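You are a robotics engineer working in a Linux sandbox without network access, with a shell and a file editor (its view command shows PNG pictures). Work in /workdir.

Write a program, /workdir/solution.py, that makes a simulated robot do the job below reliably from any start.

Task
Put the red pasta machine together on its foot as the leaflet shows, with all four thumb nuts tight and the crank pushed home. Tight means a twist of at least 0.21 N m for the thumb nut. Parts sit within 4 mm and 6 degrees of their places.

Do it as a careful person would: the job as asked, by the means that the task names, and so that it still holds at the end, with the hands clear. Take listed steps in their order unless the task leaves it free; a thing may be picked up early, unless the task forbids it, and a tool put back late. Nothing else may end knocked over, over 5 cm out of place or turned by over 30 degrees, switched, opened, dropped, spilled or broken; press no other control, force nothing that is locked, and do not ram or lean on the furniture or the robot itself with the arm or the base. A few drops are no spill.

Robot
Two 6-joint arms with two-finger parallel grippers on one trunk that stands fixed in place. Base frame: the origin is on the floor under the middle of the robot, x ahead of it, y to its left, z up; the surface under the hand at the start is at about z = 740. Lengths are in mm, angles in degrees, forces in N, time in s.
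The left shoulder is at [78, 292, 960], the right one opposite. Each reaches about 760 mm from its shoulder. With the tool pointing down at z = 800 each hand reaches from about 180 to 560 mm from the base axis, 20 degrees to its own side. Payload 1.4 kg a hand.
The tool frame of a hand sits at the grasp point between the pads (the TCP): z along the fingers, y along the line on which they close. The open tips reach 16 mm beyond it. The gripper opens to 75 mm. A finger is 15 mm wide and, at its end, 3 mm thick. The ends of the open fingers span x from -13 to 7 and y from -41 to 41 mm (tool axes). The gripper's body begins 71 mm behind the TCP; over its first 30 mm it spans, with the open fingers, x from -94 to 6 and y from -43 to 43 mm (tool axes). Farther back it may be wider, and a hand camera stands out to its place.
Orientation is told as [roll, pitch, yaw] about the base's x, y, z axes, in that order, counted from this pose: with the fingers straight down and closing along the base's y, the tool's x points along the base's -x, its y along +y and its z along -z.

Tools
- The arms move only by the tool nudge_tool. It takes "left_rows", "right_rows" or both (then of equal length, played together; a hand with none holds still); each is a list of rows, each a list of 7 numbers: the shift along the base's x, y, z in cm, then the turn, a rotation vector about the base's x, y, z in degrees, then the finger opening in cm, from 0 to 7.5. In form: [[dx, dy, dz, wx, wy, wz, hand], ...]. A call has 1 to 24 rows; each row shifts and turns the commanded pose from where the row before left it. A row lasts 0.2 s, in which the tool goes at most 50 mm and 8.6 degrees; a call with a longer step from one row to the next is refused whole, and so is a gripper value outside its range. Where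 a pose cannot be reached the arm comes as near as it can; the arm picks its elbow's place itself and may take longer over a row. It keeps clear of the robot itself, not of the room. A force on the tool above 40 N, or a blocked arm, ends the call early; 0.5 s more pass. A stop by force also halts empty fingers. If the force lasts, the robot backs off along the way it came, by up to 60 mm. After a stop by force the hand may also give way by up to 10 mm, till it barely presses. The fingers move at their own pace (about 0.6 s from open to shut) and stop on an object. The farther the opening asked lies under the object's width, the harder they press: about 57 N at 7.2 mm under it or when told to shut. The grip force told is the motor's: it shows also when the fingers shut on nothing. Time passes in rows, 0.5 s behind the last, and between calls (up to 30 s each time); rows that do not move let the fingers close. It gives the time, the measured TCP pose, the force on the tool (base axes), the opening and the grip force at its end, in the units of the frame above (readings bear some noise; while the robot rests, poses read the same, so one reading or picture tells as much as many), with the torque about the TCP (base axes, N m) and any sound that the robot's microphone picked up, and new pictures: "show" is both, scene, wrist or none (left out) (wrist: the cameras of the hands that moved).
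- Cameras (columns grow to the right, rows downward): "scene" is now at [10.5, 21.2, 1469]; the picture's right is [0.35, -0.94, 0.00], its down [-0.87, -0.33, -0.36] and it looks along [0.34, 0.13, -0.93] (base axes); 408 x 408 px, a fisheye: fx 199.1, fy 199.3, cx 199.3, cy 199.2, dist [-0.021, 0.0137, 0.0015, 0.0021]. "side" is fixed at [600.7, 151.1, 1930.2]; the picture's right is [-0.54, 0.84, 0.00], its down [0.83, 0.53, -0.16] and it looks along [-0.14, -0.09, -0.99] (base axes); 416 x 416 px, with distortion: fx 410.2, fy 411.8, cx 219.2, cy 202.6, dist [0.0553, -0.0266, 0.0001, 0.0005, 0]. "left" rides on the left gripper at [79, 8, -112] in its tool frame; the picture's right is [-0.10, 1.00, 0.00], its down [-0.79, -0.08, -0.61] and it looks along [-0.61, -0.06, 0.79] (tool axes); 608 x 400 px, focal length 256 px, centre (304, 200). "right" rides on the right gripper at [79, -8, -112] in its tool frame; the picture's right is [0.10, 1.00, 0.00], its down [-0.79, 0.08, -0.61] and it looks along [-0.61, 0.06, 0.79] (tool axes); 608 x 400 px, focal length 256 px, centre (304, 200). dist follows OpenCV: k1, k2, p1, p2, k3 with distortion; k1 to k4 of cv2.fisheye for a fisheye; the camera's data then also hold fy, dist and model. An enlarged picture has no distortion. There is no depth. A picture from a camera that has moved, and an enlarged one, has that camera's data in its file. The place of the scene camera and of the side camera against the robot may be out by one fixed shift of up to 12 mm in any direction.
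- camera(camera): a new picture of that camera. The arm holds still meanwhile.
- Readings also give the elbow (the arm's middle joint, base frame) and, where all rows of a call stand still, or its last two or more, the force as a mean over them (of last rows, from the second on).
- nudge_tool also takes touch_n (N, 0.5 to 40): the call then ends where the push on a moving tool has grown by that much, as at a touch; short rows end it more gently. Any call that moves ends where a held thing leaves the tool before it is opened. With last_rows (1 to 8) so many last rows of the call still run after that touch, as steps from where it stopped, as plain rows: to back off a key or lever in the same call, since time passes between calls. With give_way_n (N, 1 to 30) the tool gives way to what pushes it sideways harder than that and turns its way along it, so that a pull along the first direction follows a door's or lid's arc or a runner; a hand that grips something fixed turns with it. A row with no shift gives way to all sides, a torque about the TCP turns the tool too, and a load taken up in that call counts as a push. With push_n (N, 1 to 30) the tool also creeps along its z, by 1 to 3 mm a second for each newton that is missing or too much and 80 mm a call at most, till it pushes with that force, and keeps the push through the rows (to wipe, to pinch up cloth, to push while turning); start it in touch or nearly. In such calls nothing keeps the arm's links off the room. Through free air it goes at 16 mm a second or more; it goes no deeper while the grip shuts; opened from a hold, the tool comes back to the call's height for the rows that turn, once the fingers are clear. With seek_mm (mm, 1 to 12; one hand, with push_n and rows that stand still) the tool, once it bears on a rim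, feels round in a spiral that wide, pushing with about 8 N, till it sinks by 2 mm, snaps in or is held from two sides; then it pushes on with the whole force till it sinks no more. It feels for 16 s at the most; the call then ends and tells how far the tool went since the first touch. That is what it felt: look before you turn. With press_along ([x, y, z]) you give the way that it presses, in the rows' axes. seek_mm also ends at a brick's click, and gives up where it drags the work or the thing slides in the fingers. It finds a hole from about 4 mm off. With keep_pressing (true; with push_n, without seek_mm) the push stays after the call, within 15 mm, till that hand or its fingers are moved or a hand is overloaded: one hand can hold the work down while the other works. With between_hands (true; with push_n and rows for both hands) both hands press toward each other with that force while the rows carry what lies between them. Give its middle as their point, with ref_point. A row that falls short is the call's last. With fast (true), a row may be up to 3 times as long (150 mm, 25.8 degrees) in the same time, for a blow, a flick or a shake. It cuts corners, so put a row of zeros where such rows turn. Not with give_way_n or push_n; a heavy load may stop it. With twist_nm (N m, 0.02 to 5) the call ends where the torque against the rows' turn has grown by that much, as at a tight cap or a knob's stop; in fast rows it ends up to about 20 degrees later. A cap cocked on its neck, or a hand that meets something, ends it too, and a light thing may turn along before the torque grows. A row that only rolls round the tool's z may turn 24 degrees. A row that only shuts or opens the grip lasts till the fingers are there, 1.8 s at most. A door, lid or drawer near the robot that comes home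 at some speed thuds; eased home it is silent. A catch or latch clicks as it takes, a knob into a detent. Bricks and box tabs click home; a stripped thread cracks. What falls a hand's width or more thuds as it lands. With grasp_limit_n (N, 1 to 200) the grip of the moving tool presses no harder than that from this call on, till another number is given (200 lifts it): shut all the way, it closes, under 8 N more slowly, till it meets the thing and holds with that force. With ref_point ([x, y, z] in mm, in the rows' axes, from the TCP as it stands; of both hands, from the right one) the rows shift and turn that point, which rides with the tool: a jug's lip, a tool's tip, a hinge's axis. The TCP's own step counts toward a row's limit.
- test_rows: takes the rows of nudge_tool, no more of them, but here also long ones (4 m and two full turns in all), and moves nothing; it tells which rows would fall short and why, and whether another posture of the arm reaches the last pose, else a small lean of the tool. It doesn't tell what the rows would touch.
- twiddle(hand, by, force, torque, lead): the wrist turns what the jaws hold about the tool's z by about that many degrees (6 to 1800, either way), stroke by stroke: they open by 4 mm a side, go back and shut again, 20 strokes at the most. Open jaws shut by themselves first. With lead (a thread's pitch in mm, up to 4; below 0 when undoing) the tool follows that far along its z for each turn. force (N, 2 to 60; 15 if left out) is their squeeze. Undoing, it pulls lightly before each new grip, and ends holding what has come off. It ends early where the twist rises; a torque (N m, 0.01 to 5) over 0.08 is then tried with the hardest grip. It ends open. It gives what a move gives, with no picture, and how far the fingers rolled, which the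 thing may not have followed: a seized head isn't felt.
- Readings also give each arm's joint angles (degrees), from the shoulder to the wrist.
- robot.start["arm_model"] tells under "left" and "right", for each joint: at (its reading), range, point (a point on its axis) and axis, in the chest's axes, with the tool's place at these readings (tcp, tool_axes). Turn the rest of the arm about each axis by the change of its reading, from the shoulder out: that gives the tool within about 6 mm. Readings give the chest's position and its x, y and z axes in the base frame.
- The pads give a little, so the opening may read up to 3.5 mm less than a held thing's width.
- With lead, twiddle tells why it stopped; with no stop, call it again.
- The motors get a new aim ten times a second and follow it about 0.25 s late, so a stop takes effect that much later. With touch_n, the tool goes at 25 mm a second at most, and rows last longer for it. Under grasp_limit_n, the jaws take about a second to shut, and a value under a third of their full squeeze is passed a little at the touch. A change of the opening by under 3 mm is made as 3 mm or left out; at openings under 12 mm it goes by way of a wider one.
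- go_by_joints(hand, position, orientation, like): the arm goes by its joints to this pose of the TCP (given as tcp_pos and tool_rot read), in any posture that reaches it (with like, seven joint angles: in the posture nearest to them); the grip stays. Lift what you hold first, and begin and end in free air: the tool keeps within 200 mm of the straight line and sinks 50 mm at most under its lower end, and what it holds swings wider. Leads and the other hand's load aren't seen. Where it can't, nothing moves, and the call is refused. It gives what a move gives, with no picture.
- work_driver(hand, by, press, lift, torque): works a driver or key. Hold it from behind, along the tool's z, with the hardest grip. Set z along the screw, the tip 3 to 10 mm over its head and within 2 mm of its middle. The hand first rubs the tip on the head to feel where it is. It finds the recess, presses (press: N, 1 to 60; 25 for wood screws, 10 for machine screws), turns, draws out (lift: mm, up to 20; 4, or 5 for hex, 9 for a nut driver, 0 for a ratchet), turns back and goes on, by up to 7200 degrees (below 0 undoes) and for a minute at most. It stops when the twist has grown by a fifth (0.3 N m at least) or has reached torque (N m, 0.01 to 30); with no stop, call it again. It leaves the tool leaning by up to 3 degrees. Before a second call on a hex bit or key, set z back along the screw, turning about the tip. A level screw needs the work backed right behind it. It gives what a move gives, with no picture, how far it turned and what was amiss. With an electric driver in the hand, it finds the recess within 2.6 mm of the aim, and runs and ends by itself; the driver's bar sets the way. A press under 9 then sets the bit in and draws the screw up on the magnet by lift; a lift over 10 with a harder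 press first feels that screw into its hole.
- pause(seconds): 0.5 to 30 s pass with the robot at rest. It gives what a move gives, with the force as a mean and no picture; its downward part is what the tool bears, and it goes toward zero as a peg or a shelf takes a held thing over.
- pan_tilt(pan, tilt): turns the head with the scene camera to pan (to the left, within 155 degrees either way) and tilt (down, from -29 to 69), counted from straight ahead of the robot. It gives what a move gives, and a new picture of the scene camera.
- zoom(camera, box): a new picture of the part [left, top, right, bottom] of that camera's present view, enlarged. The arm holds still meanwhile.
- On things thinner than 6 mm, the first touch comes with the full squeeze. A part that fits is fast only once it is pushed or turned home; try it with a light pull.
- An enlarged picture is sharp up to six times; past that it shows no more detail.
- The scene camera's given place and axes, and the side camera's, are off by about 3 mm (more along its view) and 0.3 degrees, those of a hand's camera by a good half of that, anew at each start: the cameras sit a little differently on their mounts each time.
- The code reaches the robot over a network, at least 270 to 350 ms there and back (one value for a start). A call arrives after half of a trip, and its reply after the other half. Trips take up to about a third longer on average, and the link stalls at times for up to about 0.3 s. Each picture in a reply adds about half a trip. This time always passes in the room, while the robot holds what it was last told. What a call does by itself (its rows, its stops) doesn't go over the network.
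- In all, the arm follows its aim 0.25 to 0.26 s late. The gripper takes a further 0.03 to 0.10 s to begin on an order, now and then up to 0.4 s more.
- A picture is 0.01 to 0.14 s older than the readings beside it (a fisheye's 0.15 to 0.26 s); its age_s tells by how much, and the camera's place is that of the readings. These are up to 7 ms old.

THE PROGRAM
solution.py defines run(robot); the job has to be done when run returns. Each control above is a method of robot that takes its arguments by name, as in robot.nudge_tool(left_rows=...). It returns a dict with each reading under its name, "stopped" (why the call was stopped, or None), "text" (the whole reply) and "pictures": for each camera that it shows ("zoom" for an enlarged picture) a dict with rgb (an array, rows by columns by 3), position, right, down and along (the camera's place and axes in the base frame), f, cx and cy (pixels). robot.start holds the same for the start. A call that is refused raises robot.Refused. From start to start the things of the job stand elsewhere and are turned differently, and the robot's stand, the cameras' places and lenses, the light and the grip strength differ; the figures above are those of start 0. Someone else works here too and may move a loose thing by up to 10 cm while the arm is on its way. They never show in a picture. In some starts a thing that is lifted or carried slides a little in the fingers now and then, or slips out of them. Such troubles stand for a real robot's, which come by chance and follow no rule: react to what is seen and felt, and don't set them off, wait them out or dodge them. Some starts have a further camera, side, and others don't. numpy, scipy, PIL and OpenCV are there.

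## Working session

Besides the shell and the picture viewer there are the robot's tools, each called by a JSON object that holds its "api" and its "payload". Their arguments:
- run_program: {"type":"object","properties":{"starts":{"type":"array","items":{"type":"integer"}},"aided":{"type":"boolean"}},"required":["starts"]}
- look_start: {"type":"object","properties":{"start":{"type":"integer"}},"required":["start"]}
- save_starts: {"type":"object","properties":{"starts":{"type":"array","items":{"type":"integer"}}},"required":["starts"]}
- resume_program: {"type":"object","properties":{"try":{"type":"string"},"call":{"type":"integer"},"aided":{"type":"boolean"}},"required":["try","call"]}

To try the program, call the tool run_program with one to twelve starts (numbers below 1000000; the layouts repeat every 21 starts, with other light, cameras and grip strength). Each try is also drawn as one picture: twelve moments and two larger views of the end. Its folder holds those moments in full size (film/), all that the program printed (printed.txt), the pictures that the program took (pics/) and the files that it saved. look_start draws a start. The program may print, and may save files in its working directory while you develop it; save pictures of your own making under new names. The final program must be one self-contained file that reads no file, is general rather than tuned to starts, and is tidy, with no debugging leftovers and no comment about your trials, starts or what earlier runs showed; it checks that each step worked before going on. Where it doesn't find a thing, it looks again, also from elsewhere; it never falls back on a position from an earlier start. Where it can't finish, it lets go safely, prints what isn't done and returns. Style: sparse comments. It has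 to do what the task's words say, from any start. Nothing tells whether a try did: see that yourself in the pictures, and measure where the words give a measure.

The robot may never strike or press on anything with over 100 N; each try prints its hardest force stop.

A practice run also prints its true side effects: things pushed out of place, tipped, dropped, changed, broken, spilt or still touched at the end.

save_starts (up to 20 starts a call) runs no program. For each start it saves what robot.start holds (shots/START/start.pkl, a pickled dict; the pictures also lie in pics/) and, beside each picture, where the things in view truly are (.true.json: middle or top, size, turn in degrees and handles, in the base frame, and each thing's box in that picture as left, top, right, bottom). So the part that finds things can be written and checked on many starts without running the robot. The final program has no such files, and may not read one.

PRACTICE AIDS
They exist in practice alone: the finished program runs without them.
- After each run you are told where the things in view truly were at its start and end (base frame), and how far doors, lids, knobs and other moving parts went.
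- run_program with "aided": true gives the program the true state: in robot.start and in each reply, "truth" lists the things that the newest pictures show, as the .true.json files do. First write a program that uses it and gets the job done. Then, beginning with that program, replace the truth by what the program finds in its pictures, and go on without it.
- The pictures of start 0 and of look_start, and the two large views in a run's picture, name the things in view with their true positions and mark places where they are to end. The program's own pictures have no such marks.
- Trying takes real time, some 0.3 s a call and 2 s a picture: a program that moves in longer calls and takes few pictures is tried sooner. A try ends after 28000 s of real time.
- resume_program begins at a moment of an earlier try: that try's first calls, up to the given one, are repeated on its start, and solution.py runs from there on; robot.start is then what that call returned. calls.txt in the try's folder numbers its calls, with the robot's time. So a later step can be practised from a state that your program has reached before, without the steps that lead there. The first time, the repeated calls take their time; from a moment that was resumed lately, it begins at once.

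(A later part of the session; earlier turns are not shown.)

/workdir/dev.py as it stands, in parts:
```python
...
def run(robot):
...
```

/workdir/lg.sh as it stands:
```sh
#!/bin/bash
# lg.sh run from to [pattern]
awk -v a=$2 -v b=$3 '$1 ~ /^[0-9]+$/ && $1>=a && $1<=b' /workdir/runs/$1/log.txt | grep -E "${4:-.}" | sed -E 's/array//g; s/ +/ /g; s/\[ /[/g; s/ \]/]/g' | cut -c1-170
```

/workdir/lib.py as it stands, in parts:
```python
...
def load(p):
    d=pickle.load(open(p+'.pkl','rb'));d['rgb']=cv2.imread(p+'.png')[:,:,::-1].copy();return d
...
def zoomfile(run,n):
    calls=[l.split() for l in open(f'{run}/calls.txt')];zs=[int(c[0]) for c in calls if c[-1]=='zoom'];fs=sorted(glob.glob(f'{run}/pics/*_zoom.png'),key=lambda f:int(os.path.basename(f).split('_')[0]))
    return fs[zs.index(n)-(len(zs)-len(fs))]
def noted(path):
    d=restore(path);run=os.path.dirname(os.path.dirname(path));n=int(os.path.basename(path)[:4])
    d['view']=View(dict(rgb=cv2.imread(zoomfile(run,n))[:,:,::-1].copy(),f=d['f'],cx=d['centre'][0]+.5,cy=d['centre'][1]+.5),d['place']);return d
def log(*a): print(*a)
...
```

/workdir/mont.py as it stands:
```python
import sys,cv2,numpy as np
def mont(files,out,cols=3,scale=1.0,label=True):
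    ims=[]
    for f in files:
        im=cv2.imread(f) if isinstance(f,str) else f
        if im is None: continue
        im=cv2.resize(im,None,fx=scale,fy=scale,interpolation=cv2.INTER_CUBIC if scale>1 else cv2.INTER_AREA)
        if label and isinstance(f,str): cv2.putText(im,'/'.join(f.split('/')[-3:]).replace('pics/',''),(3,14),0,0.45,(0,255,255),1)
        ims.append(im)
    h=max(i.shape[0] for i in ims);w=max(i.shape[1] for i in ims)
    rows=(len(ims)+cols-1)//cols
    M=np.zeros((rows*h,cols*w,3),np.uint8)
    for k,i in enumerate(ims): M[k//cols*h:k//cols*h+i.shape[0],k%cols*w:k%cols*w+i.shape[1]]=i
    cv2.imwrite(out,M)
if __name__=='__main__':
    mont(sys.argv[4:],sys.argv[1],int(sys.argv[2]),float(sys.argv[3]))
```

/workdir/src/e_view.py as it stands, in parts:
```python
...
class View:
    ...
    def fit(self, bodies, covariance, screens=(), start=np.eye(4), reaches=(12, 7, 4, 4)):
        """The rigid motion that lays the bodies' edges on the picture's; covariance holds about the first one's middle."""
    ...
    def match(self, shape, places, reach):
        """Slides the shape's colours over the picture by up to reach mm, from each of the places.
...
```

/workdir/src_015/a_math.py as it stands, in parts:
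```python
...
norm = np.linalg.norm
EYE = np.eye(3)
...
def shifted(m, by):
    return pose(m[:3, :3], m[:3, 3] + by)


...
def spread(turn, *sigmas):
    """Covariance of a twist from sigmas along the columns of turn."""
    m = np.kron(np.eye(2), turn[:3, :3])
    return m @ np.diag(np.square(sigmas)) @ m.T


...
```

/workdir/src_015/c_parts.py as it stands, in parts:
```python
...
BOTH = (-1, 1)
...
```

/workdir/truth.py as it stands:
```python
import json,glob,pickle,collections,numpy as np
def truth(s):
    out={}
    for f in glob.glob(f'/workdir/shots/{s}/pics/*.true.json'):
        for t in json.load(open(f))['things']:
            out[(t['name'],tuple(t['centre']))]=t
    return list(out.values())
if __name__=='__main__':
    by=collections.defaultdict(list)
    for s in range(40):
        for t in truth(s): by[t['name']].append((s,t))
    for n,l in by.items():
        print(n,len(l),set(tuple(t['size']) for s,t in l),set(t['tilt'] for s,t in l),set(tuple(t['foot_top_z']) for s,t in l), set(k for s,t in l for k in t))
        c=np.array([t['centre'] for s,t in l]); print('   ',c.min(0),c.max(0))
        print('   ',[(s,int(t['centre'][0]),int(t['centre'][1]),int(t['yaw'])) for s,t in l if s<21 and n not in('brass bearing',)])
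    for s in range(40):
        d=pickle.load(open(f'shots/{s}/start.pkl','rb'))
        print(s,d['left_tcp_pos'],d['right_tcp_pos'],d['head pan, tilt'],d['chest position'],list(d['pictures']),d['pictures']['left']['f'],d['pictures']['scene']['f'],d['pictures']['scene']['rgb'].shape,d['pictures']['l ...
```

View /workdir/v/a.png

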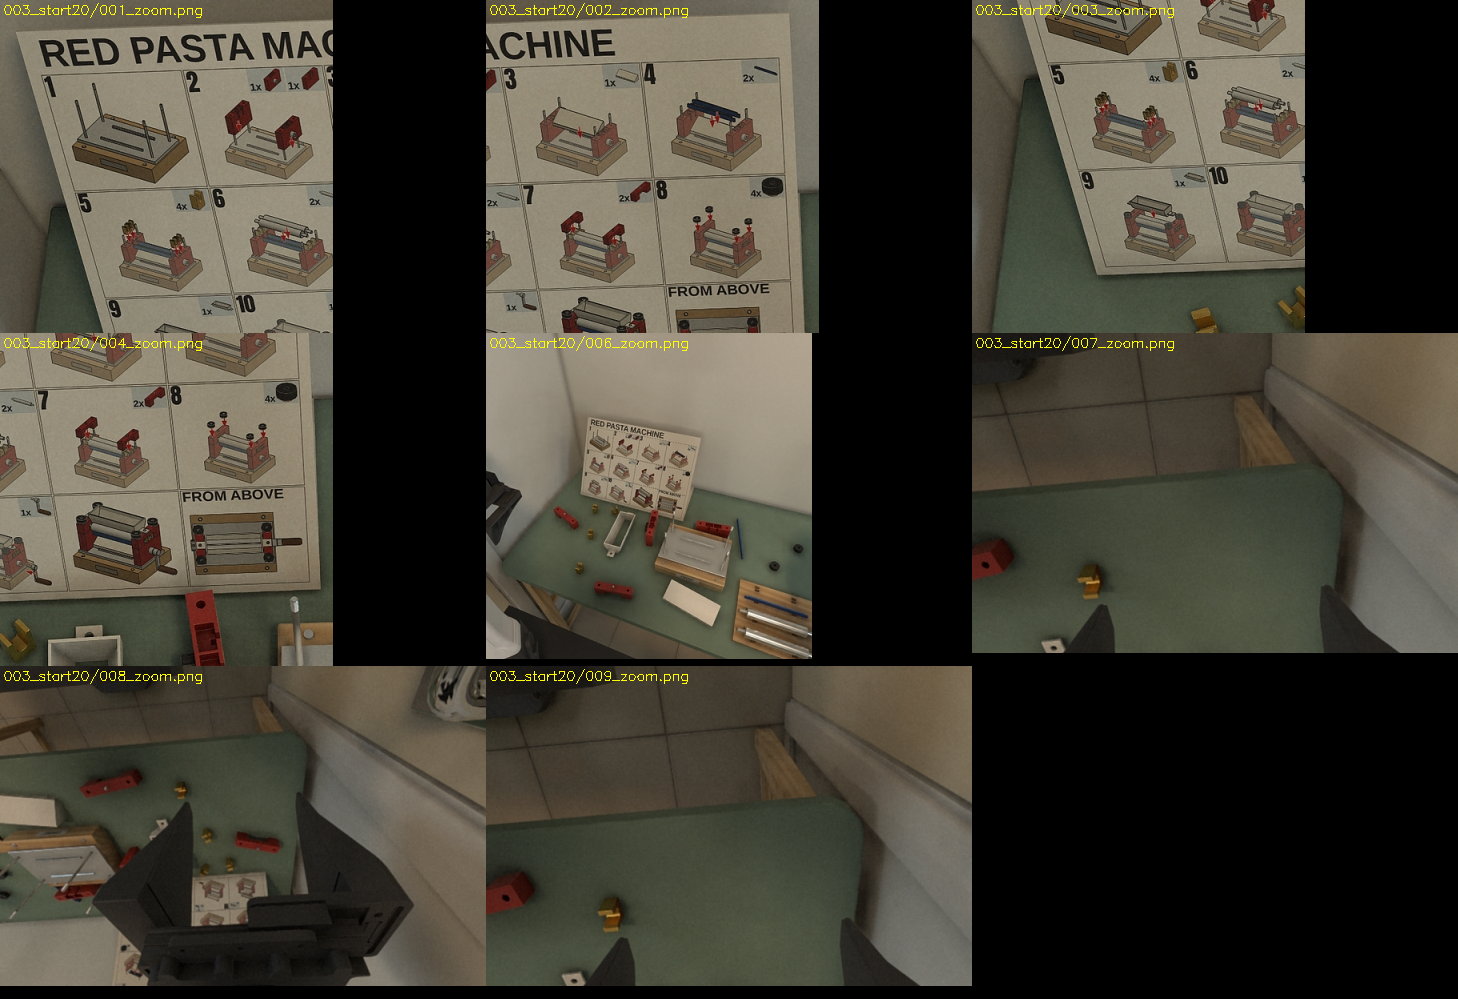

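```bash
cd /workdir; python -c "
import cv2,numpy as np
a=cv2.imread('runs/003_start20/pics/004_zoom.png');b=cv2.imread('runs/003_start20/pics/003_zoom.png');print(a.shape)
x=cv2.resize(a[190:340,0:416],None,fx=3.5,fy=3.5,interpolation=cv2.INTER_CUBIC)
y=cv2.resize(b[200:350,130:416],None,fx=3.5,fy=3.5,interpolation=cv2.INTER_CUBIC)
o=np.zeros((x.shape[0]+y.shape[0],x.shape[1],3),np.uint8);o[:x.shape[0]]=x;o[x.shape[0]:,:y.shape[1]]=y
cv2.imwrite('v/a.png',(o*1.4).clip(0,255))"; cat runs/017_start6/printed.txt | head; ls runs/017_start6; ./lg.sh 017_start6 0 200 | head -80
```

```text
(416, 416, 3)
left 1 calls 117 sim 224 real 88
calls.txt
ck_0117.pk
cks.txt
film
film.png
log.txt
moves.pk
n
pics
printed.txt
solution.py
truth.pk
 84 170 from /workdir/runs/016_start6/cks.txt 84 169.7
 84 170 resumed left [-0.14 0.22 -0.13 -0.29 -0.04 -0.]
 84 170 resumed right [-0. 0.06 -0.2 0.14 -0. -0.]
 86 176 travel right 22 rows; miss [-0.06 0.31 -0.57 0.41 -0.09 -0.14] [0.61 -0.52 0.05] bias [0.05 -0.84 0.34 -0.14 0.08 0.12]
 87 176 anchor [-3.24 6.03 -1.33 -0.41 2.13 0.7] q 0.68 n 3666
 87 176 crank [1.48 -0.09 -2.24 4.66 -1.67 2.09] q 0.81 n 1077
 87 176 crank [-0.11 -10.28 -0.41 4.43 10.34 2.57] {'centre': [514.0, -142.0, 819.0], 'yaw': -90.0, 'tilt': 0}
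 89 180 anchor [-1.19 2.07 -0.67 -0.32 0.2 0.14] q 0.79 n 3742
 89 180 crank [1.64 0.54 -2.61 4.9 -1.58 1.38] q 0.82 n 957
 89 180 crank [0.35 -9.83 -0.71 4.74 10.44 1.89] {'centre': [514.0, -142.0, 819.0], 'yaw': -90.0, 'tilt': 0}
 91 183 pulse [0.44 0. 0. 0.44 0.62 0.] got [0.39 -0.21 0.14 1.12 0.47 0.17]
 92 185 pulse [0. 0. 0. -0.85 0.46 0.] got [-0.03 0.1 -0.32 0.12 0.4 -0.14]
 93 186 pulse [0. 0. 0. -0.63 0.23 0.] got [-0.06 -0.08 -0.59 -0.33 0.21 0.02]
 94 189 touch [-0.57 0.55 -1.43 -0.28 0.22 0.25] [0.2 -1.9 -0.3]
 95 189 anchor [-0.94 3.29 -0.87 -0.53 0.56 0.3] q 0.67 n 3639
 95 189 crank [-0.63 -1.2 0.3 0.62 -1.09 -0.04] q 0.79 n 337
 95 189 crank [-1.09 -1.47 0.25 0.6 -31.09 -0.2] {'centre': [514.0, -142.0, 819.0], 'yaw': -90.0, 'tilt': 0}
 96 192 hold 5 [-0.16 -0.62 -1.15 0.15 -0.16 0.04] [0.4 -4. 0.] [0. 0.01 0.] [0.23 0.1 -0.24 0.21 -0.17 -0.02]
 97 192 anchor [-0.86 2.35 -0.04 -0.29 0.12 0.12] q 0.77 n 3075
 97 192 crank [0.22 -1.69 0.32 0.02 -2.04 0.79] q 0.79 n 988
 97 192 crank [-1.1 -1.67 0.42 -0.01 3.96 0.79] {'centre': [514.0, -142.0, 819.0], 'yaw': -90.0, 'tilt': 0}
 98 195 hold 10 [-0.72 -0.56 -1.83 0.31 -0. 0.05] [0.3 -9.2 -0.4] [-0.04 -0.03 0.06] [0.43 0.17 -0.22 0.35 -0.21 -0.06]
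 99 195 anchor [-0.26 1.91 0.28 -0.09 0.04 -0.03] q 0.78 n 3641
 99 195 crank [-1.08 -1.62 0.37 -0. 0.38 0.4] q 0.81 n 301
 99 195 crank [-1.05 -1.72 0.47 0.1 -29.62 0.39] {'centre': [514.0, -142.0, 819.0], 'yaw': -90.0, 'tilt': 0}
 100 198 hold 16 [-0.71 0.23 -1.43 0.51 -0.06 0.08] [-1.7 -11.7 -0.7] [-0.05 -0.01 0.03] [0.65 0.08 -0.11 0.14 -0.46 0.08]
 101 198 anchor [-0.76 2.76 0.25 -0.03 -0.02 0.05] q 0.77 n 3087
 101 198 crank [0.03 -1.04 0.43 0.25 -1.37 0.28] q 0.83 n 319
 101 198 crank [-0.67 -1.22 0.17 0.33 -31.37 0.21] {'centre': [514.0, -142.0, 819.0], 'yaw': -90.0, 'tilt': 0}
 102 201 hold 22 [-0.04 0.54 -0.52 0.71 0.01 0.02] [1.1 -18. -0.2] [-0.02 0.03 0.07] [0.9 0.11 -0.3 0.16 -0.73 0.29]
 103 201 anchor [-0.07 2.67 0.29 -0.04 0.02 -0.07] q 0.77 n 3001
 103 201 crank [-1.64 1.89 0.41 0.03 1.47 0.23] q 0.81 n 368
 103 201 crank [-1.09 -2.19 0.79 0.09 -28.53 0.22] {'centre': [514.0, -142.0, 819.0], 'yaw': -90.0, 'tilt': 0}
 104 204 hold 28 [-0.32 0.75 0.53 1.07 0.12 -0.01] [-3.9 -22.2 0.2] [-0.06 -0.03 0.09] [1.08 0.12 -0.34 0.33 -1.16 0.27]
 105 204 anchor [-0.71 3.04 -0.14 -0.07 0.15 0.01] q 0.76 n 3157
 105 204 crank [-0.82 2.21 0.59 0.12 -0.12 -0.05] q 0.80 n 348
 105 204 crank [-0.86 -1.83 0.6 0.1 -30.12 -0.08] {'centre': [514.0, -142.0, 819.0], 'yaw': -90.0, 'tilt': 0}
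 106 207 hold 34 [-1.21 0.78 0.86 1.57 0.49 -0.3] [1.7 -30.5 -1.3] [0. 0.02 0.13] [1.24 -0.06 0.43 -0.16 -1.72 0.69]
 107 207 anchor [0.16 2.96 0.31 -0.06 -0.02 -0.05] q 0.78 n 3080
 107 207 crank [-0.27 -1.14 0.36 0.13 -0.68 0.09] q 0.83 n 312
 107 207 crank [-0.59 -1.23 0.24 0.16 -30.68 0.05] {'centre': [514.0, -142.0, 819.0], 'yaw': -90.0, 'tilt': 0}
 110 212 anchor [1.18 -1.53 0.74 0.46 -0.73 -1.17] q 0.52 n 3297
 110 212 crank [0.27 -0.95 -0.3 1.19 -1.8 0.05] q 0.82 n 327
 110 212 crank [-0.53 -9.48 -0.33 1.18 -31.79 -0.27] {'centre': [514.0, -142.0, 819.0], 'yaw': -90.0, 'tilt': 0}
 111 215 touch [-0.11 -3.87 -4.28 -0.55 -0.16 -0.5] [-2.4 -1.3 -0.7]
 112 215 anchor [-2.05 -1.66 -3.17 -0.77 0.84 0.14] q 0.75 n 3192
 112 215 crank [-2.52 -1.39 0.42 0.18 3.74 0.6] q 0.80 n 1011
 112 215 crank [-0.85 -1.47 0.43 0.16 3.74 0.6] {'centre': [514.0, -142.0, 819.0], 'yaw': -90.0, 'tilt': 0}
 113 219 TEXT stopped in row 11 (right hand): the force on the tool passed its limit at 40 N (the readings are from after the stop); the commanded pose is now the measure
 113 219 builtin [8.17 24.8 -24.9 -3.25 -0.19 -2.77] [0.5 -0.3 -0.4]
 114 219 anchor [-1.17 1.41 -0.81 0.03 0.84 0.15] q 0.68 n 3367
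 114 219 crank [-2.08 -2.99 -0.08 1.51 -1.06 -1.77] q 0.87 n 356
 114 219 crank [-1.87 -3.22 0.22 1.02 -31.05 -2.12] {'centre': [514.0, -143.0, 819.0], 'yaw': -91.0, 'tilt': 0}
 115 221 TEXT None ['stops so far: 1, the hardest at 40 N']
 116 224 TEXT None ['stops so far: 1, the hardest at 40 N']
 117 224 anchor [-1.52 1.27 -2.01 -0.43 1.05 0.14] q 0.72 n 3299
 117 224 crank [-0.62 -1.67 0.21 2.92 -5.47 -1.97] q 0.81 n 368
 117 224 crank [-2.26 -10.42 -0.16 2.37 -35.45 -2.71] {'centre': [514.0, -143.0, 819.0], 'yaw': -91.0, 'tilt': 0}
 117 224 CHECKPOINT 1[ WARN:0@0.085] global loadsave.cpp:1063 imwrite_ Unsupported depth image for selected encoder is fallbacked to CV_8U.
```

View /workdir/v/a.png

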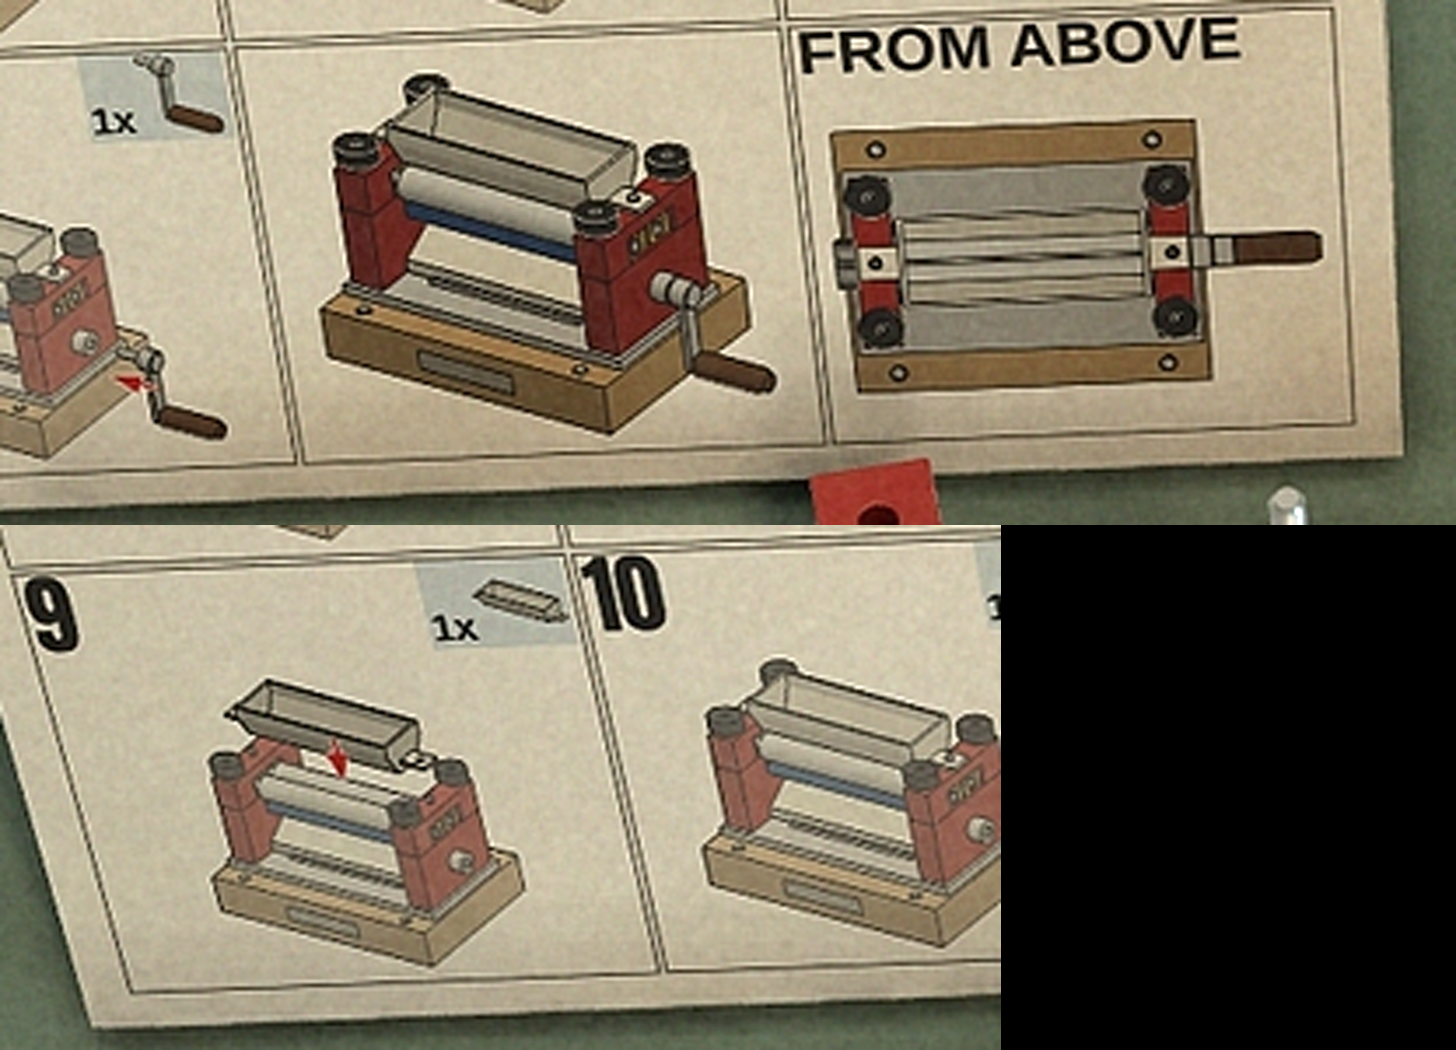

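```bash
cd /workdir; python - <<'E'
from lib import *
fs=[zoomfile('runs/017_start6',n) for n in (87,89,97,107,110,112,114,117)]
print(fs)
import subprocess
subprocess.run(['python','mont.py','v/a.png','3','0.85']+fs)
E
tail -5 runs/017_start6/calls.txt; python - <<'E'
import pickle
f=open('/workdir/runs/017_start6/truth.pk','rb')
while 1:
    try:n,t=pickle.load(f)
    except EOFError:break
    print(n,[(x['name'],x['centre'],x.get('yaw'),x.get('tilt')) for x in t if x['name']=='crank'])
E
```

```text
['runs/017_start6/pics/111_zoom.png', 'runs/017_start6/pics/113_zoom.png', 'runs/017_start6/pics/122_zoom.png', 'runs/017_start6/pics/134_zoom.png', 'runs/017_start6/pics/137_zoom.png', 'runs/017_start6/pics/139_zoom.png', 'runs/017_start6/pics/142_zoom.png', 'runs/017_start6/pics/145_zoom.png']
113 219.2 s nudge_tool
114 219.6 s zoom
115 221.3 s go_by_joints
116 223.9 s nudge_tool
117 224.2 s zoom
85 [('crank', [510.0, -187.0, 786.0], -88.0, 11)]
86 [('crank', [510.0, -187.0, 786.0], -88.0, 11)]
87 [('crank', [510.0, -187.0, 786.0], -88.0, 11)]
88 [('crank', [510.0, -187.0, 786.0], -88.0, 11)]
89 [('crank', [510.0, -187.0, 786.0], -88.0, 11)]
90 [('crank', [510.0, -187.0, 786.0], -88.0, 11)]
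91 [('crank', [510.0, -187.0, 786.0], -88.0, 11)]
92 [('crank', [510.0, -187.0, 786.0], -88.0, 11)]
93 [('crank', [510.0, -187.0, 786.0], -88.0, 11)]
94 [('crank', [512.0, -180.0, 788.0], -91.0, 4)]
95 [('crank', [512.0, -180.0, 788.0], -91.0, 4)]
96 [('crank', [512.0, -180.0, 789.0], -90.0, 4)]
97 [('crank', [512.0, -180.0, 789.0], -90.0, 4)]
98 [('crank', [512.0, -180.0, 789.0], -90.0, 4)]
99 [('crank', [512.0, -180.0, 789.0], -90.0, 4)]
100 [('crank', [512.0, -180.0, 789.0], -90.0, 4)]
101 [('crank', [512.0, -180.0, 789.0], -90.0, 4)]
102 [('crank', [512.0, -180.0, 789.0], -90.0, 3)]
103 [('crank', [512.0, -180.0, 789.0], -90.0, 3)]
104 [('crank', [512.0, -180.0, 789.0], -90.0, 3)]
105 [('crank', [512.0, -180.0, 789.0], -90.0, 3)]
106 [('crank', [512.0, -181.0, 789.0], -90.0, 3)]
107 [('crank', [512.0, -181.0, 789.0], -90.0, 3)]
108 [('crank', [512.0, -180.0, 789.0], -90.0, 3)]
109 [('crank', [511.0, -179.0, 788.0], -91.0, 6)]
110 [('crank', [511.0, -179.0, 788.0], -91.0, 6)]
111 [('crank', [512.0, -180.0, 789.0], -90.0, 3)]
112 [('crank', [512.0, -180.0, 789.0], -90.0, 3)]
113 [('crank', [499.0, -181.0, 791.0], -94.0, 27)]
114 [('crank', [499.0, -181.0, 790.0], -94.0, 26)]
115 [('crank', [500.0, -181.0, 790.0], -94.0, 25)]
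116 [('crank', [508.0, -186.0, 786.0], -94.0, 9)]
117 [('crank', [508.0, -186.0, 786.0], -94.0, 9)]
```

View /workdir/v/a.png

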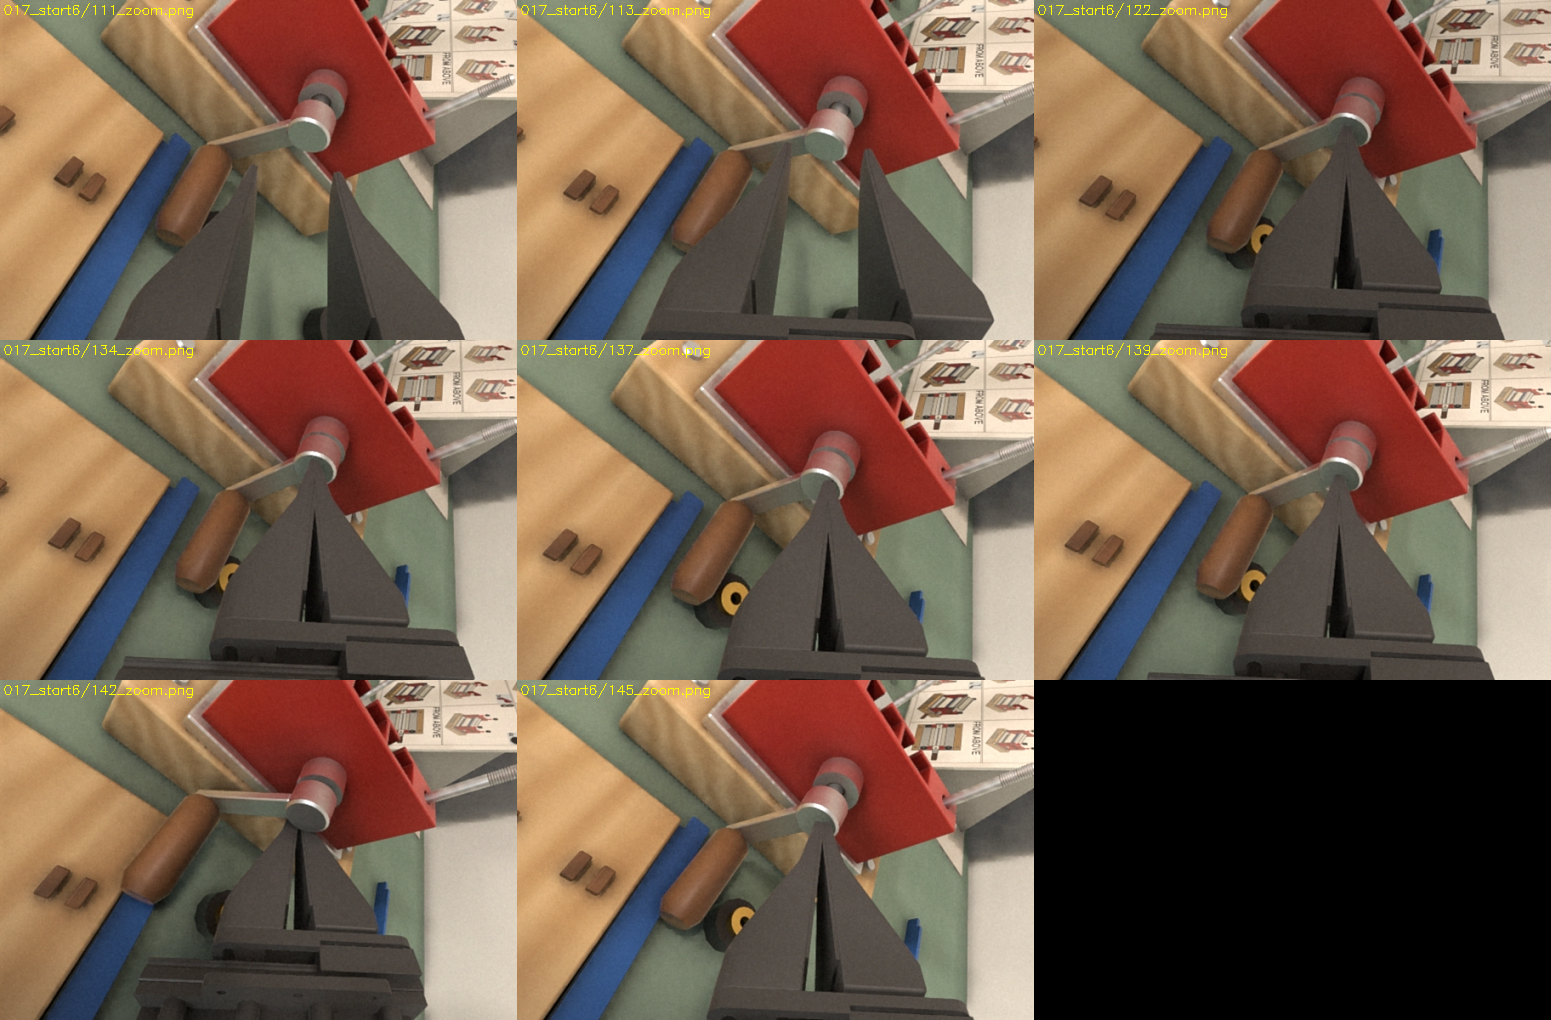

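```bash
cd /workdir; ./lg.sh 016_start4 83 400 'led in|sink|stuck|==|seat|TROUBLE|goal' | cut -c1-130 | head -60; echo; ./lg.sh 016_start20 123 180 'nut at|aim|stroke|==|TROUBLE|goal' | cut -c1-150 | head -40
```

```text
 83 179 seat [0.43 -0.46 -0.16 -0.41 -0.39 -0.32] q 0.87 n 1033
 83 179 == scraper right from [559.84 -416.92 747.46] to [523.38 -2.27 822.] cost 4.6 final 1 rough 0 gap 9 lean 27 27 pinch [0. 2
 92 196 goal [0. 0. 0. 0. 0. 180.] lean 25
 102 218 led in to [-3.15 -1.52 -4.57 -0.99 0.49 -1.]
 103 221 sink 0 at [0.08 -0.26 22.33 -0.68 -0.41 -0.34] stop 14.0 [2.6 1.9 4.3]
 104 227 sink 1 at [-1.67 -4.72 12.47 -1.42 0.72 -0.49] stop 18.8 [-0.3 -0.2 -0.3]
 105 230 sink 0 at [-1.5 -4.73 11.15 -0.78 -0.39 -0.52] stop -2.5 [-4.8 -2.4 1.1]
 106 236 sink 1 at [-0.16 -5.31 11.4 -1.07 0.07 -0.69] stop 7.7 [-0.7 -0.6 2.5]
 107 242 sink 2 at [-0.27 -4.18 11.52 -0.97 -0.02 -0.54] stop 7.9 [1.7 1.6 3.2]
 108 242 stuck at [0.81 -5.68 15.09 -1.5 -0.12 -0.85]
 112 253 led in to [-1.05 -0.92 -17.48 -0.74 0.73 -0.68]
 113 256 sink 0 at [0.14 1.41 4.75 0.67 0.24 -0.49] stop -2.5 [4.2 2.2 4.4]
 114 262 sink 1 at [-0.91 1.67 5.36 0.58 0.51 -0.45] stop 1.2 [-5.5 -2.7 -1.3]
 115 268 sink 2 at [-0.42 1.28 5.14 0.59 0.42 -0.4] stop 1.9 [1. 0.3 1.4]
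 116 268 stuck at [-0.37 2.19 5.5 0.35 0.46 -0.08]
 126 288 led in to [-0.63 -0.08 -12.96 -0.59 0.18 0.12]
 127 292 sink 0 at [-1.85 0.91 2.76 0.32 0.24 0.08] stop -2.5 [1. 1.2 3.2]
 130 295 seat [-0.57 -0.21 2.57 -0.34 2.01 -0.02] q 0.86 n 709
 130 295 == scraper right from [583.95 -173.83 747.5] to [355. -500. 740.] cost 12.8 final 0 rough 1 gap 9 lean 27 27 pinch [0. -6
 139 313 TROUBLE the scraper is not seen in the hand
 144 327 == scraper right from [358.38 -502.06 747.5] to [496.39 -2.03 822.] cost 3.6 final 1 rough 0 gap 9 lean 27 27 pinch [0. 0
 146 329 TROUBLE the scraper is gone
 158 342 == scraper right from [356.41 -516.75 747.45] to [496.39 -2.03 822.] cost 3.6 final 1 rough 0 gap 9 lean 27 27 pinch [0. 
 167 362 goal [0. 0. 0. 0. 0. 180.] lean 26
 177 387 led in to [-1.68 1.41 -3.53 0.64 0.81 -0.24]
 178 390 sink 0 at [-0.96 2.98 20.05 1.24 0.61 -0.18] stop 14.0 [-0.5 -0.6 3.1]
 179 396 sink 1 at [-1.09 2.98 20.33 1.23 0.52 -0.22] stop 16.6 [0.8 -1.1 1.1]
 180 402 sink 2 at [-1.19 3.38 20.45 1.24 0.62 -0.08] stop 16.8 [0.6 -0.6 0.6]
 181 402 stuck at [-0.07 5.78 21.11 2.79 2.01 -0.22]
 189 420 led in to [-1.83 -1.18 -9.98 -0.54 0.97 -0.2]
 190 422 sink 0 at [-2.24 -1.1 7.75 -0.36 0.51 -0.13] stop 14.0 [-1.6 -1.1 -1.]
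 191 426 sink 0 at [-1.37 -1.06 5.22 -0.26 0.33 -0.12] stop -2.5 [-1. 1.6 5.4]
 192 431 sink 1 at [-2.14 -0.17 5.54 -0.26 0.42 0.02] stop 1.7 [0.7 0.8 3.1]
 193 437 sink 2 at [-1.81 -0.66 5.74 -0.26 0.42 -0.08] stop 2.0 [1.3 0. 1.5]
 194 437 stuck at [-1.15 0.35 6.71 -0.61 1.18 -0.06]
 208 463 led in to [-2.13 -1.94 -7.95 -1.03 0.13 0.44]
 209 466 sink 0 at [-1.88 -1.94 11.16 -0.95 0.02 0.5] stop 14.0 [1.9 1.1 0.6]
 210 469 sink 0 at [-1.26 -2.49 7.02 -0.86 -0.08 0.45] stop -2.5 [-0.9 -0.3 6.5]
 211 475 sink 1 at [-1.5 -2.54 7.36 -0.77 -0.09 0.35] stop 3.5 [-4.5 -1.2 0.8]
 212 481 sink 2 at [-1.58 -1.6 7.73 -0.67 -0. 0.48] stop 3.9 [-0.2 -0.7 1.3]
 213 481 stuck at [-1.06 -2.16 13.83 -0.27 -0.58 -0.24]
 227 507 led in to [-4.49 -3.27 -7.06 -0.82 0.93 -0.58]
 228 510 sink 0 at [-3.02 -2.77 19.67 -0.63 0.56 -0.55] stop 14.0 [1.6 1.6 5.5]
 229 516 sink 1 at [-3.21 -2.29 19.77 -0.63 0.55 -0.55] stop 16.2 [1.2 0.5 3.9]
 230 522 sink 2 at [-3.24 -2.32 19.6 -0.52 0.55 -0.45] stop 16.3 [-2.5 -2. 2.]
 231 522 stuck at [-2.48 -1.58 19.34 -3.8 -1.83 -0.94]
 243 545 led in to [-3.96 -3.38 -5.96 -0.93 1.12 -1.16]
 244 548 sink 0 at [-1.4 -2.84 17.18 -0.65 0.42 -0.77] stop 14.0 [1.8 2. 4.2]
 245 554 sink 1 at [-2.24 -1.61 17.42 -0.54 0.42 -0.57] stop 13.7 [0.9 0.5 1.7]
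 246 559 sink 2 at [-1.53 -2.39 17.21 -0.54 0.42 -0.67] stop 13.9 [0. 0.2 0.8]
 247 559 stuck at [-1.55 -5.97 19.48 -3.15 0.44 -0.73]
 247 559 TROUBLE the scraper does not go in
 254 579 == scraper right from [359.5 -504.59 747.5] to [496.39 -2.03 822.] cost 3.6 final 1 rough 0 gap 9 lean 27 27 pinch [0. 0.
 264 594 goal [0. 0. 0. 0. 0. 180.] lean 27
 271 614 led in to [-7.47 -6.47 -3.38 -1.67 1.38 -1.37]
 272 617 sink 0 at [-2.38 -3.7 23.41 -1.08 0.21 -0.97] stop 14.0 [-1.7 0.2 5.2]
 273 622 sink 1 at [-2.67 -3.56 23.77 -1.17 0.39 -0.88] stop 19.9 [-1.5 -0.2 2.]
 274 628 sink 2 at [-0.17 -2.53 23.54 -0.86 -0.13 -0.57] stop 20.3 [1.7 1.5 1.3]
 275 628 stuck at [-0.65 -3.23 24.66 -2.41 1.24 -0.48]
 278 638 led in to [-3.98 -2.78 -3.34 -1. 0.78 -0.9]

 123 256 == nut left from [305.85 49.7 748.5] to [566.89 137.07 882.] cost 6.1 final 1 rough 0 gap 9 lean 27 27 pinch [0. 0. 12.] [0.71 -0.71 -0.]
 133 276 goal [0. 0. 0. 0. 0. 150.] lean 28
 137 284 aim [-2.08 1.73 6.13 0.42 -0.12 -0.75] miss 4.4
 138 287 aim [1.57 -0.06 6.28 -1.49 -1.47 5.26] miss 1.3
 139 288 aim [0.99 1.02 6.41 -0.81 -1.14 3.93] miss 1.6
 141 290 aim [-0.74 0.12 6.89 -1.18 -0.62 4.08] miss 2.0
 142 292 aim [1.6 0.61 6.99 -1.82 -1.39 6.71] miss 1.5
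 143 294 aim [0.69 0.32 6.86 -1.69 -0.83 5.35] miss 0.8
 144 294 aim [-0.04 -0.62 6.81 -1.75 -0.88 5.31] miss 1.4
 145 296 aim [1.56 0.33 6.98 -1.83 -1.29 6.48] miss 1.3
 147 299 nut at [0.38 2.87 10.61 0.34 -0.53 1.19] {'centre': [559.0, 140.0, 900.0], 'yaw': 16.0, 'tilt': 1}
 149 306 nut at [1.98 2.62 10.52 0.44 -0.83 0.85] {'centre': [561.0, 139.0, 900.0], 'yaw': 16.0, 'tilt': 1}
 152 308 aim [-0.41 2.77 4.29 0.71 -0.38 0.35] miss 4.0
 153 311 aim [1.72 0.35 4.06 -0.79 -0.96 3.53] miss 1.7
 154 312 aim [0.54 0.49 4.01 -0.23 -0.41 1.35] miss 0.8
 155 312 aim [-0.85 0.2 4.29 -0.44 -0.44 1.36] miss 1.8
 156 315 aim [1.19 0.38 4.03 -0.98 -1.08 4.03] miss 1.2
 158 317 nut at [0.73 1.92 10.52 0.25 -0.52 0.96] {'centre': [560.0, 139.0, 900.0], 'yaw': 16.0, 'tilt': 0}
 160 324 nut at [1.09 1.88 10.51 0.34 -0.51 0.96] {'centre': [560.0, 139.0, 900.0], 'yaw': 16.0, 'tilt': 1}
 163 326 aim [0.34 2.18 5.09 0.51 -0.37 0.38] miss 3.1
 164 329 aim [1.63 0.55 4.94 -0.39 -0.67 1.99] miss 1.6
 165 330 aim [0.84 0.18 4.51 -0.29 -0.15 0.37] miss 0.6
 166 330 aim [-0.56 -0.7 4.92 -0.32 -0.06 0.25] miss 1.6
 167 332 aim [1.25 -1.04 5.13 -0.82 -0.57 2.29] miss 1.4
 168 334 aim [1.16 0.47 5.28 -0.26 -0.43 1.38] miss 1.1
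 169 334 aim [0. 0.26 5.41 -0.35 -0.62 1.48] miss 1.0
 171 338 nut at [-1.28 0. 7.16 -0. -0.4 0.53] {'centre': [558.0, 137.0, 896.0], 'yaw': 15.0, 'tilt': 0}
 173 344 nut at [-0.66 0.1 6.96 0.05 -0.38 0.18] {'centre': [558.0, 137.0, 896.0], 'yaw': 15.0, 'tilt': 0}
 173 344 first stroke 90
 175 349 nut at [0.08 0.3 6.21 -0.16 -0.44 -88.81] {'centre': [558.0, 137.0, 896.0], 'yaw': -74.0, 'tilt': 0}
 177 353 == screw left lean 54 range 144
```

```bash
cd /workdir; export OMP_NUM_THREADS=1 OPENBLAS_NUM_THREADS=1; cp -r src src_017; cat > t_anchor.py <<'E'
from lib import *
import re
cases=[]
for run in sorted(glob.glob('runs/01[4-7]_*')):
    for l in open(run+'/log.txt'):
        m=re.match(r'\s*(\d+)\s+\d+\s+anchor .* q ([\d.]+) n (\d+)',l)
        if m: cases.append((float(m[2]),run,int(m[1]),int(m[3])))
qs=np.array([c[0] for c in cases]);print(len(qs),np.percentile(qs,[2,10,25,50,75]))
rng=np.random.default_rng(0)
low=[c for c in cases if c[0]<0.68]; print(len(low))
for q,run,n,cnt in [low[i] for i in rng.permutation(len(low))[:40]]:
    try:d=noted(f'{run}/n/{n:04d}_anchor.pk')
    except Exception as e: continue
    v=d['view'];doubt=spread(EYE,5,5,5,1.2,1.2,1.2);t0=time.time()
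    f0=v.fit(d['bodies'],doubt,d['screens'],d['motion'],(4,4));t1=time.time()
    alt=[]
    for k in range(3):
        for s in BOTH:
            alt.append(v.fit(d['bodies'],doubt,d['screens'],shifted(d['motion'],s*(4,4,7)[k]*v.place[:3,k]),(14,9,5,4)))
    f=max(alt,key=lambda f:f.quality)
    print(run[5:],n,'q %.2f -> %.2f'%(f0.quality,f.quality),np.array([a.quality for a in alt]),'move',norm(f.twist[:3]-f0.twist[:3]).round(1),'t %.2f'%(time.time()-t1))
E
python t_anchor.py
```

```text
617 [0.57 0.62 0.66 0.72 0.79]
222
016_start20 628 q 0.67 -> 0.67 [0.44 0.46 0.5  0.5  0.66 0.67] move 0.1 t 0.12
016_start20 523 q 0.66 -> 0.66 [0.42 0.46 0.51 0.5  0.63 0.66] move 0.2 t 0.11
016_start20 1131 q 0.58 -> 0.62 [0.57 0.47 0.48 0.52 0.55 0.62] move 0.3 t 0.13
015_start1 143 q 0.65 -> 0.67 [0.52 0.55 0.64 0.67 0.63 0.65] move 7.3 t 0.11
016_start20 456 q 0.67 -> 0.65 [0.41 0.5  0.49 0.5  0.65 0.64] move 2.1 t 0.11
016_start20 909 q 0.67 -> 0.65 [0.59 0.49 0.52 0.55 0.61 0.65] move 1.7 t 0.14
016_start20 829 q 0.56 -> 0.61 [0.61 0.54 0.57 0.5  0.56 0.56] move 8.9 t 0.12
016_start20 568 q 0.66 -> 0.63 [0.43 0.47 0.49 0.49 0.62 0.63] move 3.0 t 0.11
016_start20 915 q 0.66 -> 0.66 [0.66 0.49 0.54 0.55 0.57 0.66] move 1.4 t 0.15
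015_start6 91 q 0.71 -> 0.61 [0.58 0.61 0.57 0.59 0.55 0.61] move 4.8 t 0.11
016_start20 327 q 0.68 -> 0.67 [0.59 0.54 0.46 0.55 0.67 0.67] move 3.1 t 0.11
016_start20 951 q 0.66 -> 0.63 [0.61 0.5  0.52 0.51 0.59 0.63] move 5.0 t 0.15
016_start20 1215 q 0.61 -> 0.64 [0.64 0.47 0.47 0.56 0.55 0.59] move 3.7 t 0.14
016_start20 663 q 0.65 -> 0.67 [0.46 0.53 0.52 0.51 0.67 0.64] move 1.9 t 0.12
016_start6 94 q 0.69 -> 0.68 [0.68 0.68 0.61 0.68 0.68 0.68] move 0.1 t 0.24
016_start4 215 q 0.67 -> 0.62 [0.62 0.59 0.55 0.56 0.57 0.56] move 2.2 t 0.30
016_start4 122 q 0.65 -> 0.64 [0.62 0.6  0.64 0.56 0.55 0.53] move 2.5 t 0.24
016_start20 544 q 0.66 -> 0.65 [0.44 0.47 0.48 0.47 0.65 0.64] move 2.9 t 0.11
016_start20 364 q 0.60 -> 0.61 [0.42 0.43 0.54 0.56 0.61 0.6 ] move 2.7 t 0.11
016_start20 272 q 0.71 -> 0.73 [0.56 0.5  0.45 0.48 0.59 0.73] move 0.6 t 0.11
016_start20 1119 q 0.60 -> 0.59 [0.58 0.45 0.47 0.52 0.59 0.56] move 0.5 t 0.14
016_start20 685 q 0.66 -> 0.66 [0.42 0.42 0.5  0.49 0.66 0.66] move 0.1 t 0.12
016_start20 1053 q 0.63 -> 0.57 [0.55 0.46 0.5  0.56 0.55 0.57] move 3.6 t 0.14
016_start20 484 q 0.66 -> 0.65 [0.43 0.46 0.53 0.49 0.65 0.64] move 0.2 t 0.12
016_start20 519 q 0.67 -> 0.66 [0.42 0.49 0.48 0.54 0.66 0.62] move 0.3 t 0.11
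016_start20 645 q 0.64 -> 0.67 [0.44 0.5  0.52 0.49 0.67 0.64] move 2.0 t 0.11
016_start1 112 q 0.58 -> 0.83 [0.44 0.47 0.55 0.78 0.56 0.83] move 12.0 t 0.10
016_start20 513 q 0.67 -> 0.67 [0.42 0.49 0.5  0.48 0.67 0.65] move 0.1 t 0.12
016_start20 649 q 0.67 -> 0.66 [0.45 0.5  0.52 0.51 0.66 0.59] move 2.2 t 0.12
016_start20 703 q 0.66 -> 0.66 [0.42 0.46 0.51 0.49 0.66 0.66] move 3.1 t 0.13
016_start4 317 q 0.63 -> 0.67 [0.58 0.56 0.65 0.67 0.61 0.63] move 1.0 t 0.27
016_start20 721 q 0.67 -> 0.66 [0.43 0.48 0.5  0.49 0.66 0.62] move 0.1 t 0.12
016_start20 1233 q 0.61 -> 0.61 [0.58 0.53 0.47 0.54 0.52 0.61] move 0.1 t 0.14
016_start20 1203 q 0.58 -> 0.62 [0.62 0.52 0.48 0.54 0.51 0.58] move 3.9 t 0.14
016_start20 775 q 0.65 -> 0.64 [0.41 0.5  0.51 0.49 0.64 0.64] move 0.4 t 0.13
016_start4 172 q 0.65 -> 0.68 [0.68 0.62 0.62 0.54 0.58 0.53] move 2.5 t 0.29
016_start20 540 q 0.65 -> 0.64 [0.45 0.47 0.52 0.52 0.62 0.64] move 2.0 t 0.12
016_start20 353 q 0.65 -> 0.66 [0.58 0.5  0.54 0.55 0.64 0.66] move 4.1 t 0.11
016_start20 1173 q 0.60 -> 0.61 [0.6  0.49 0.46 0.52 0.56 0.61] move 0.0 t 0.13
016_start1 99 q 0.58 -> 0.83 [0.48 0.46 0.6  0.83 0.61 0.83] move 12.0 t 0.09
```

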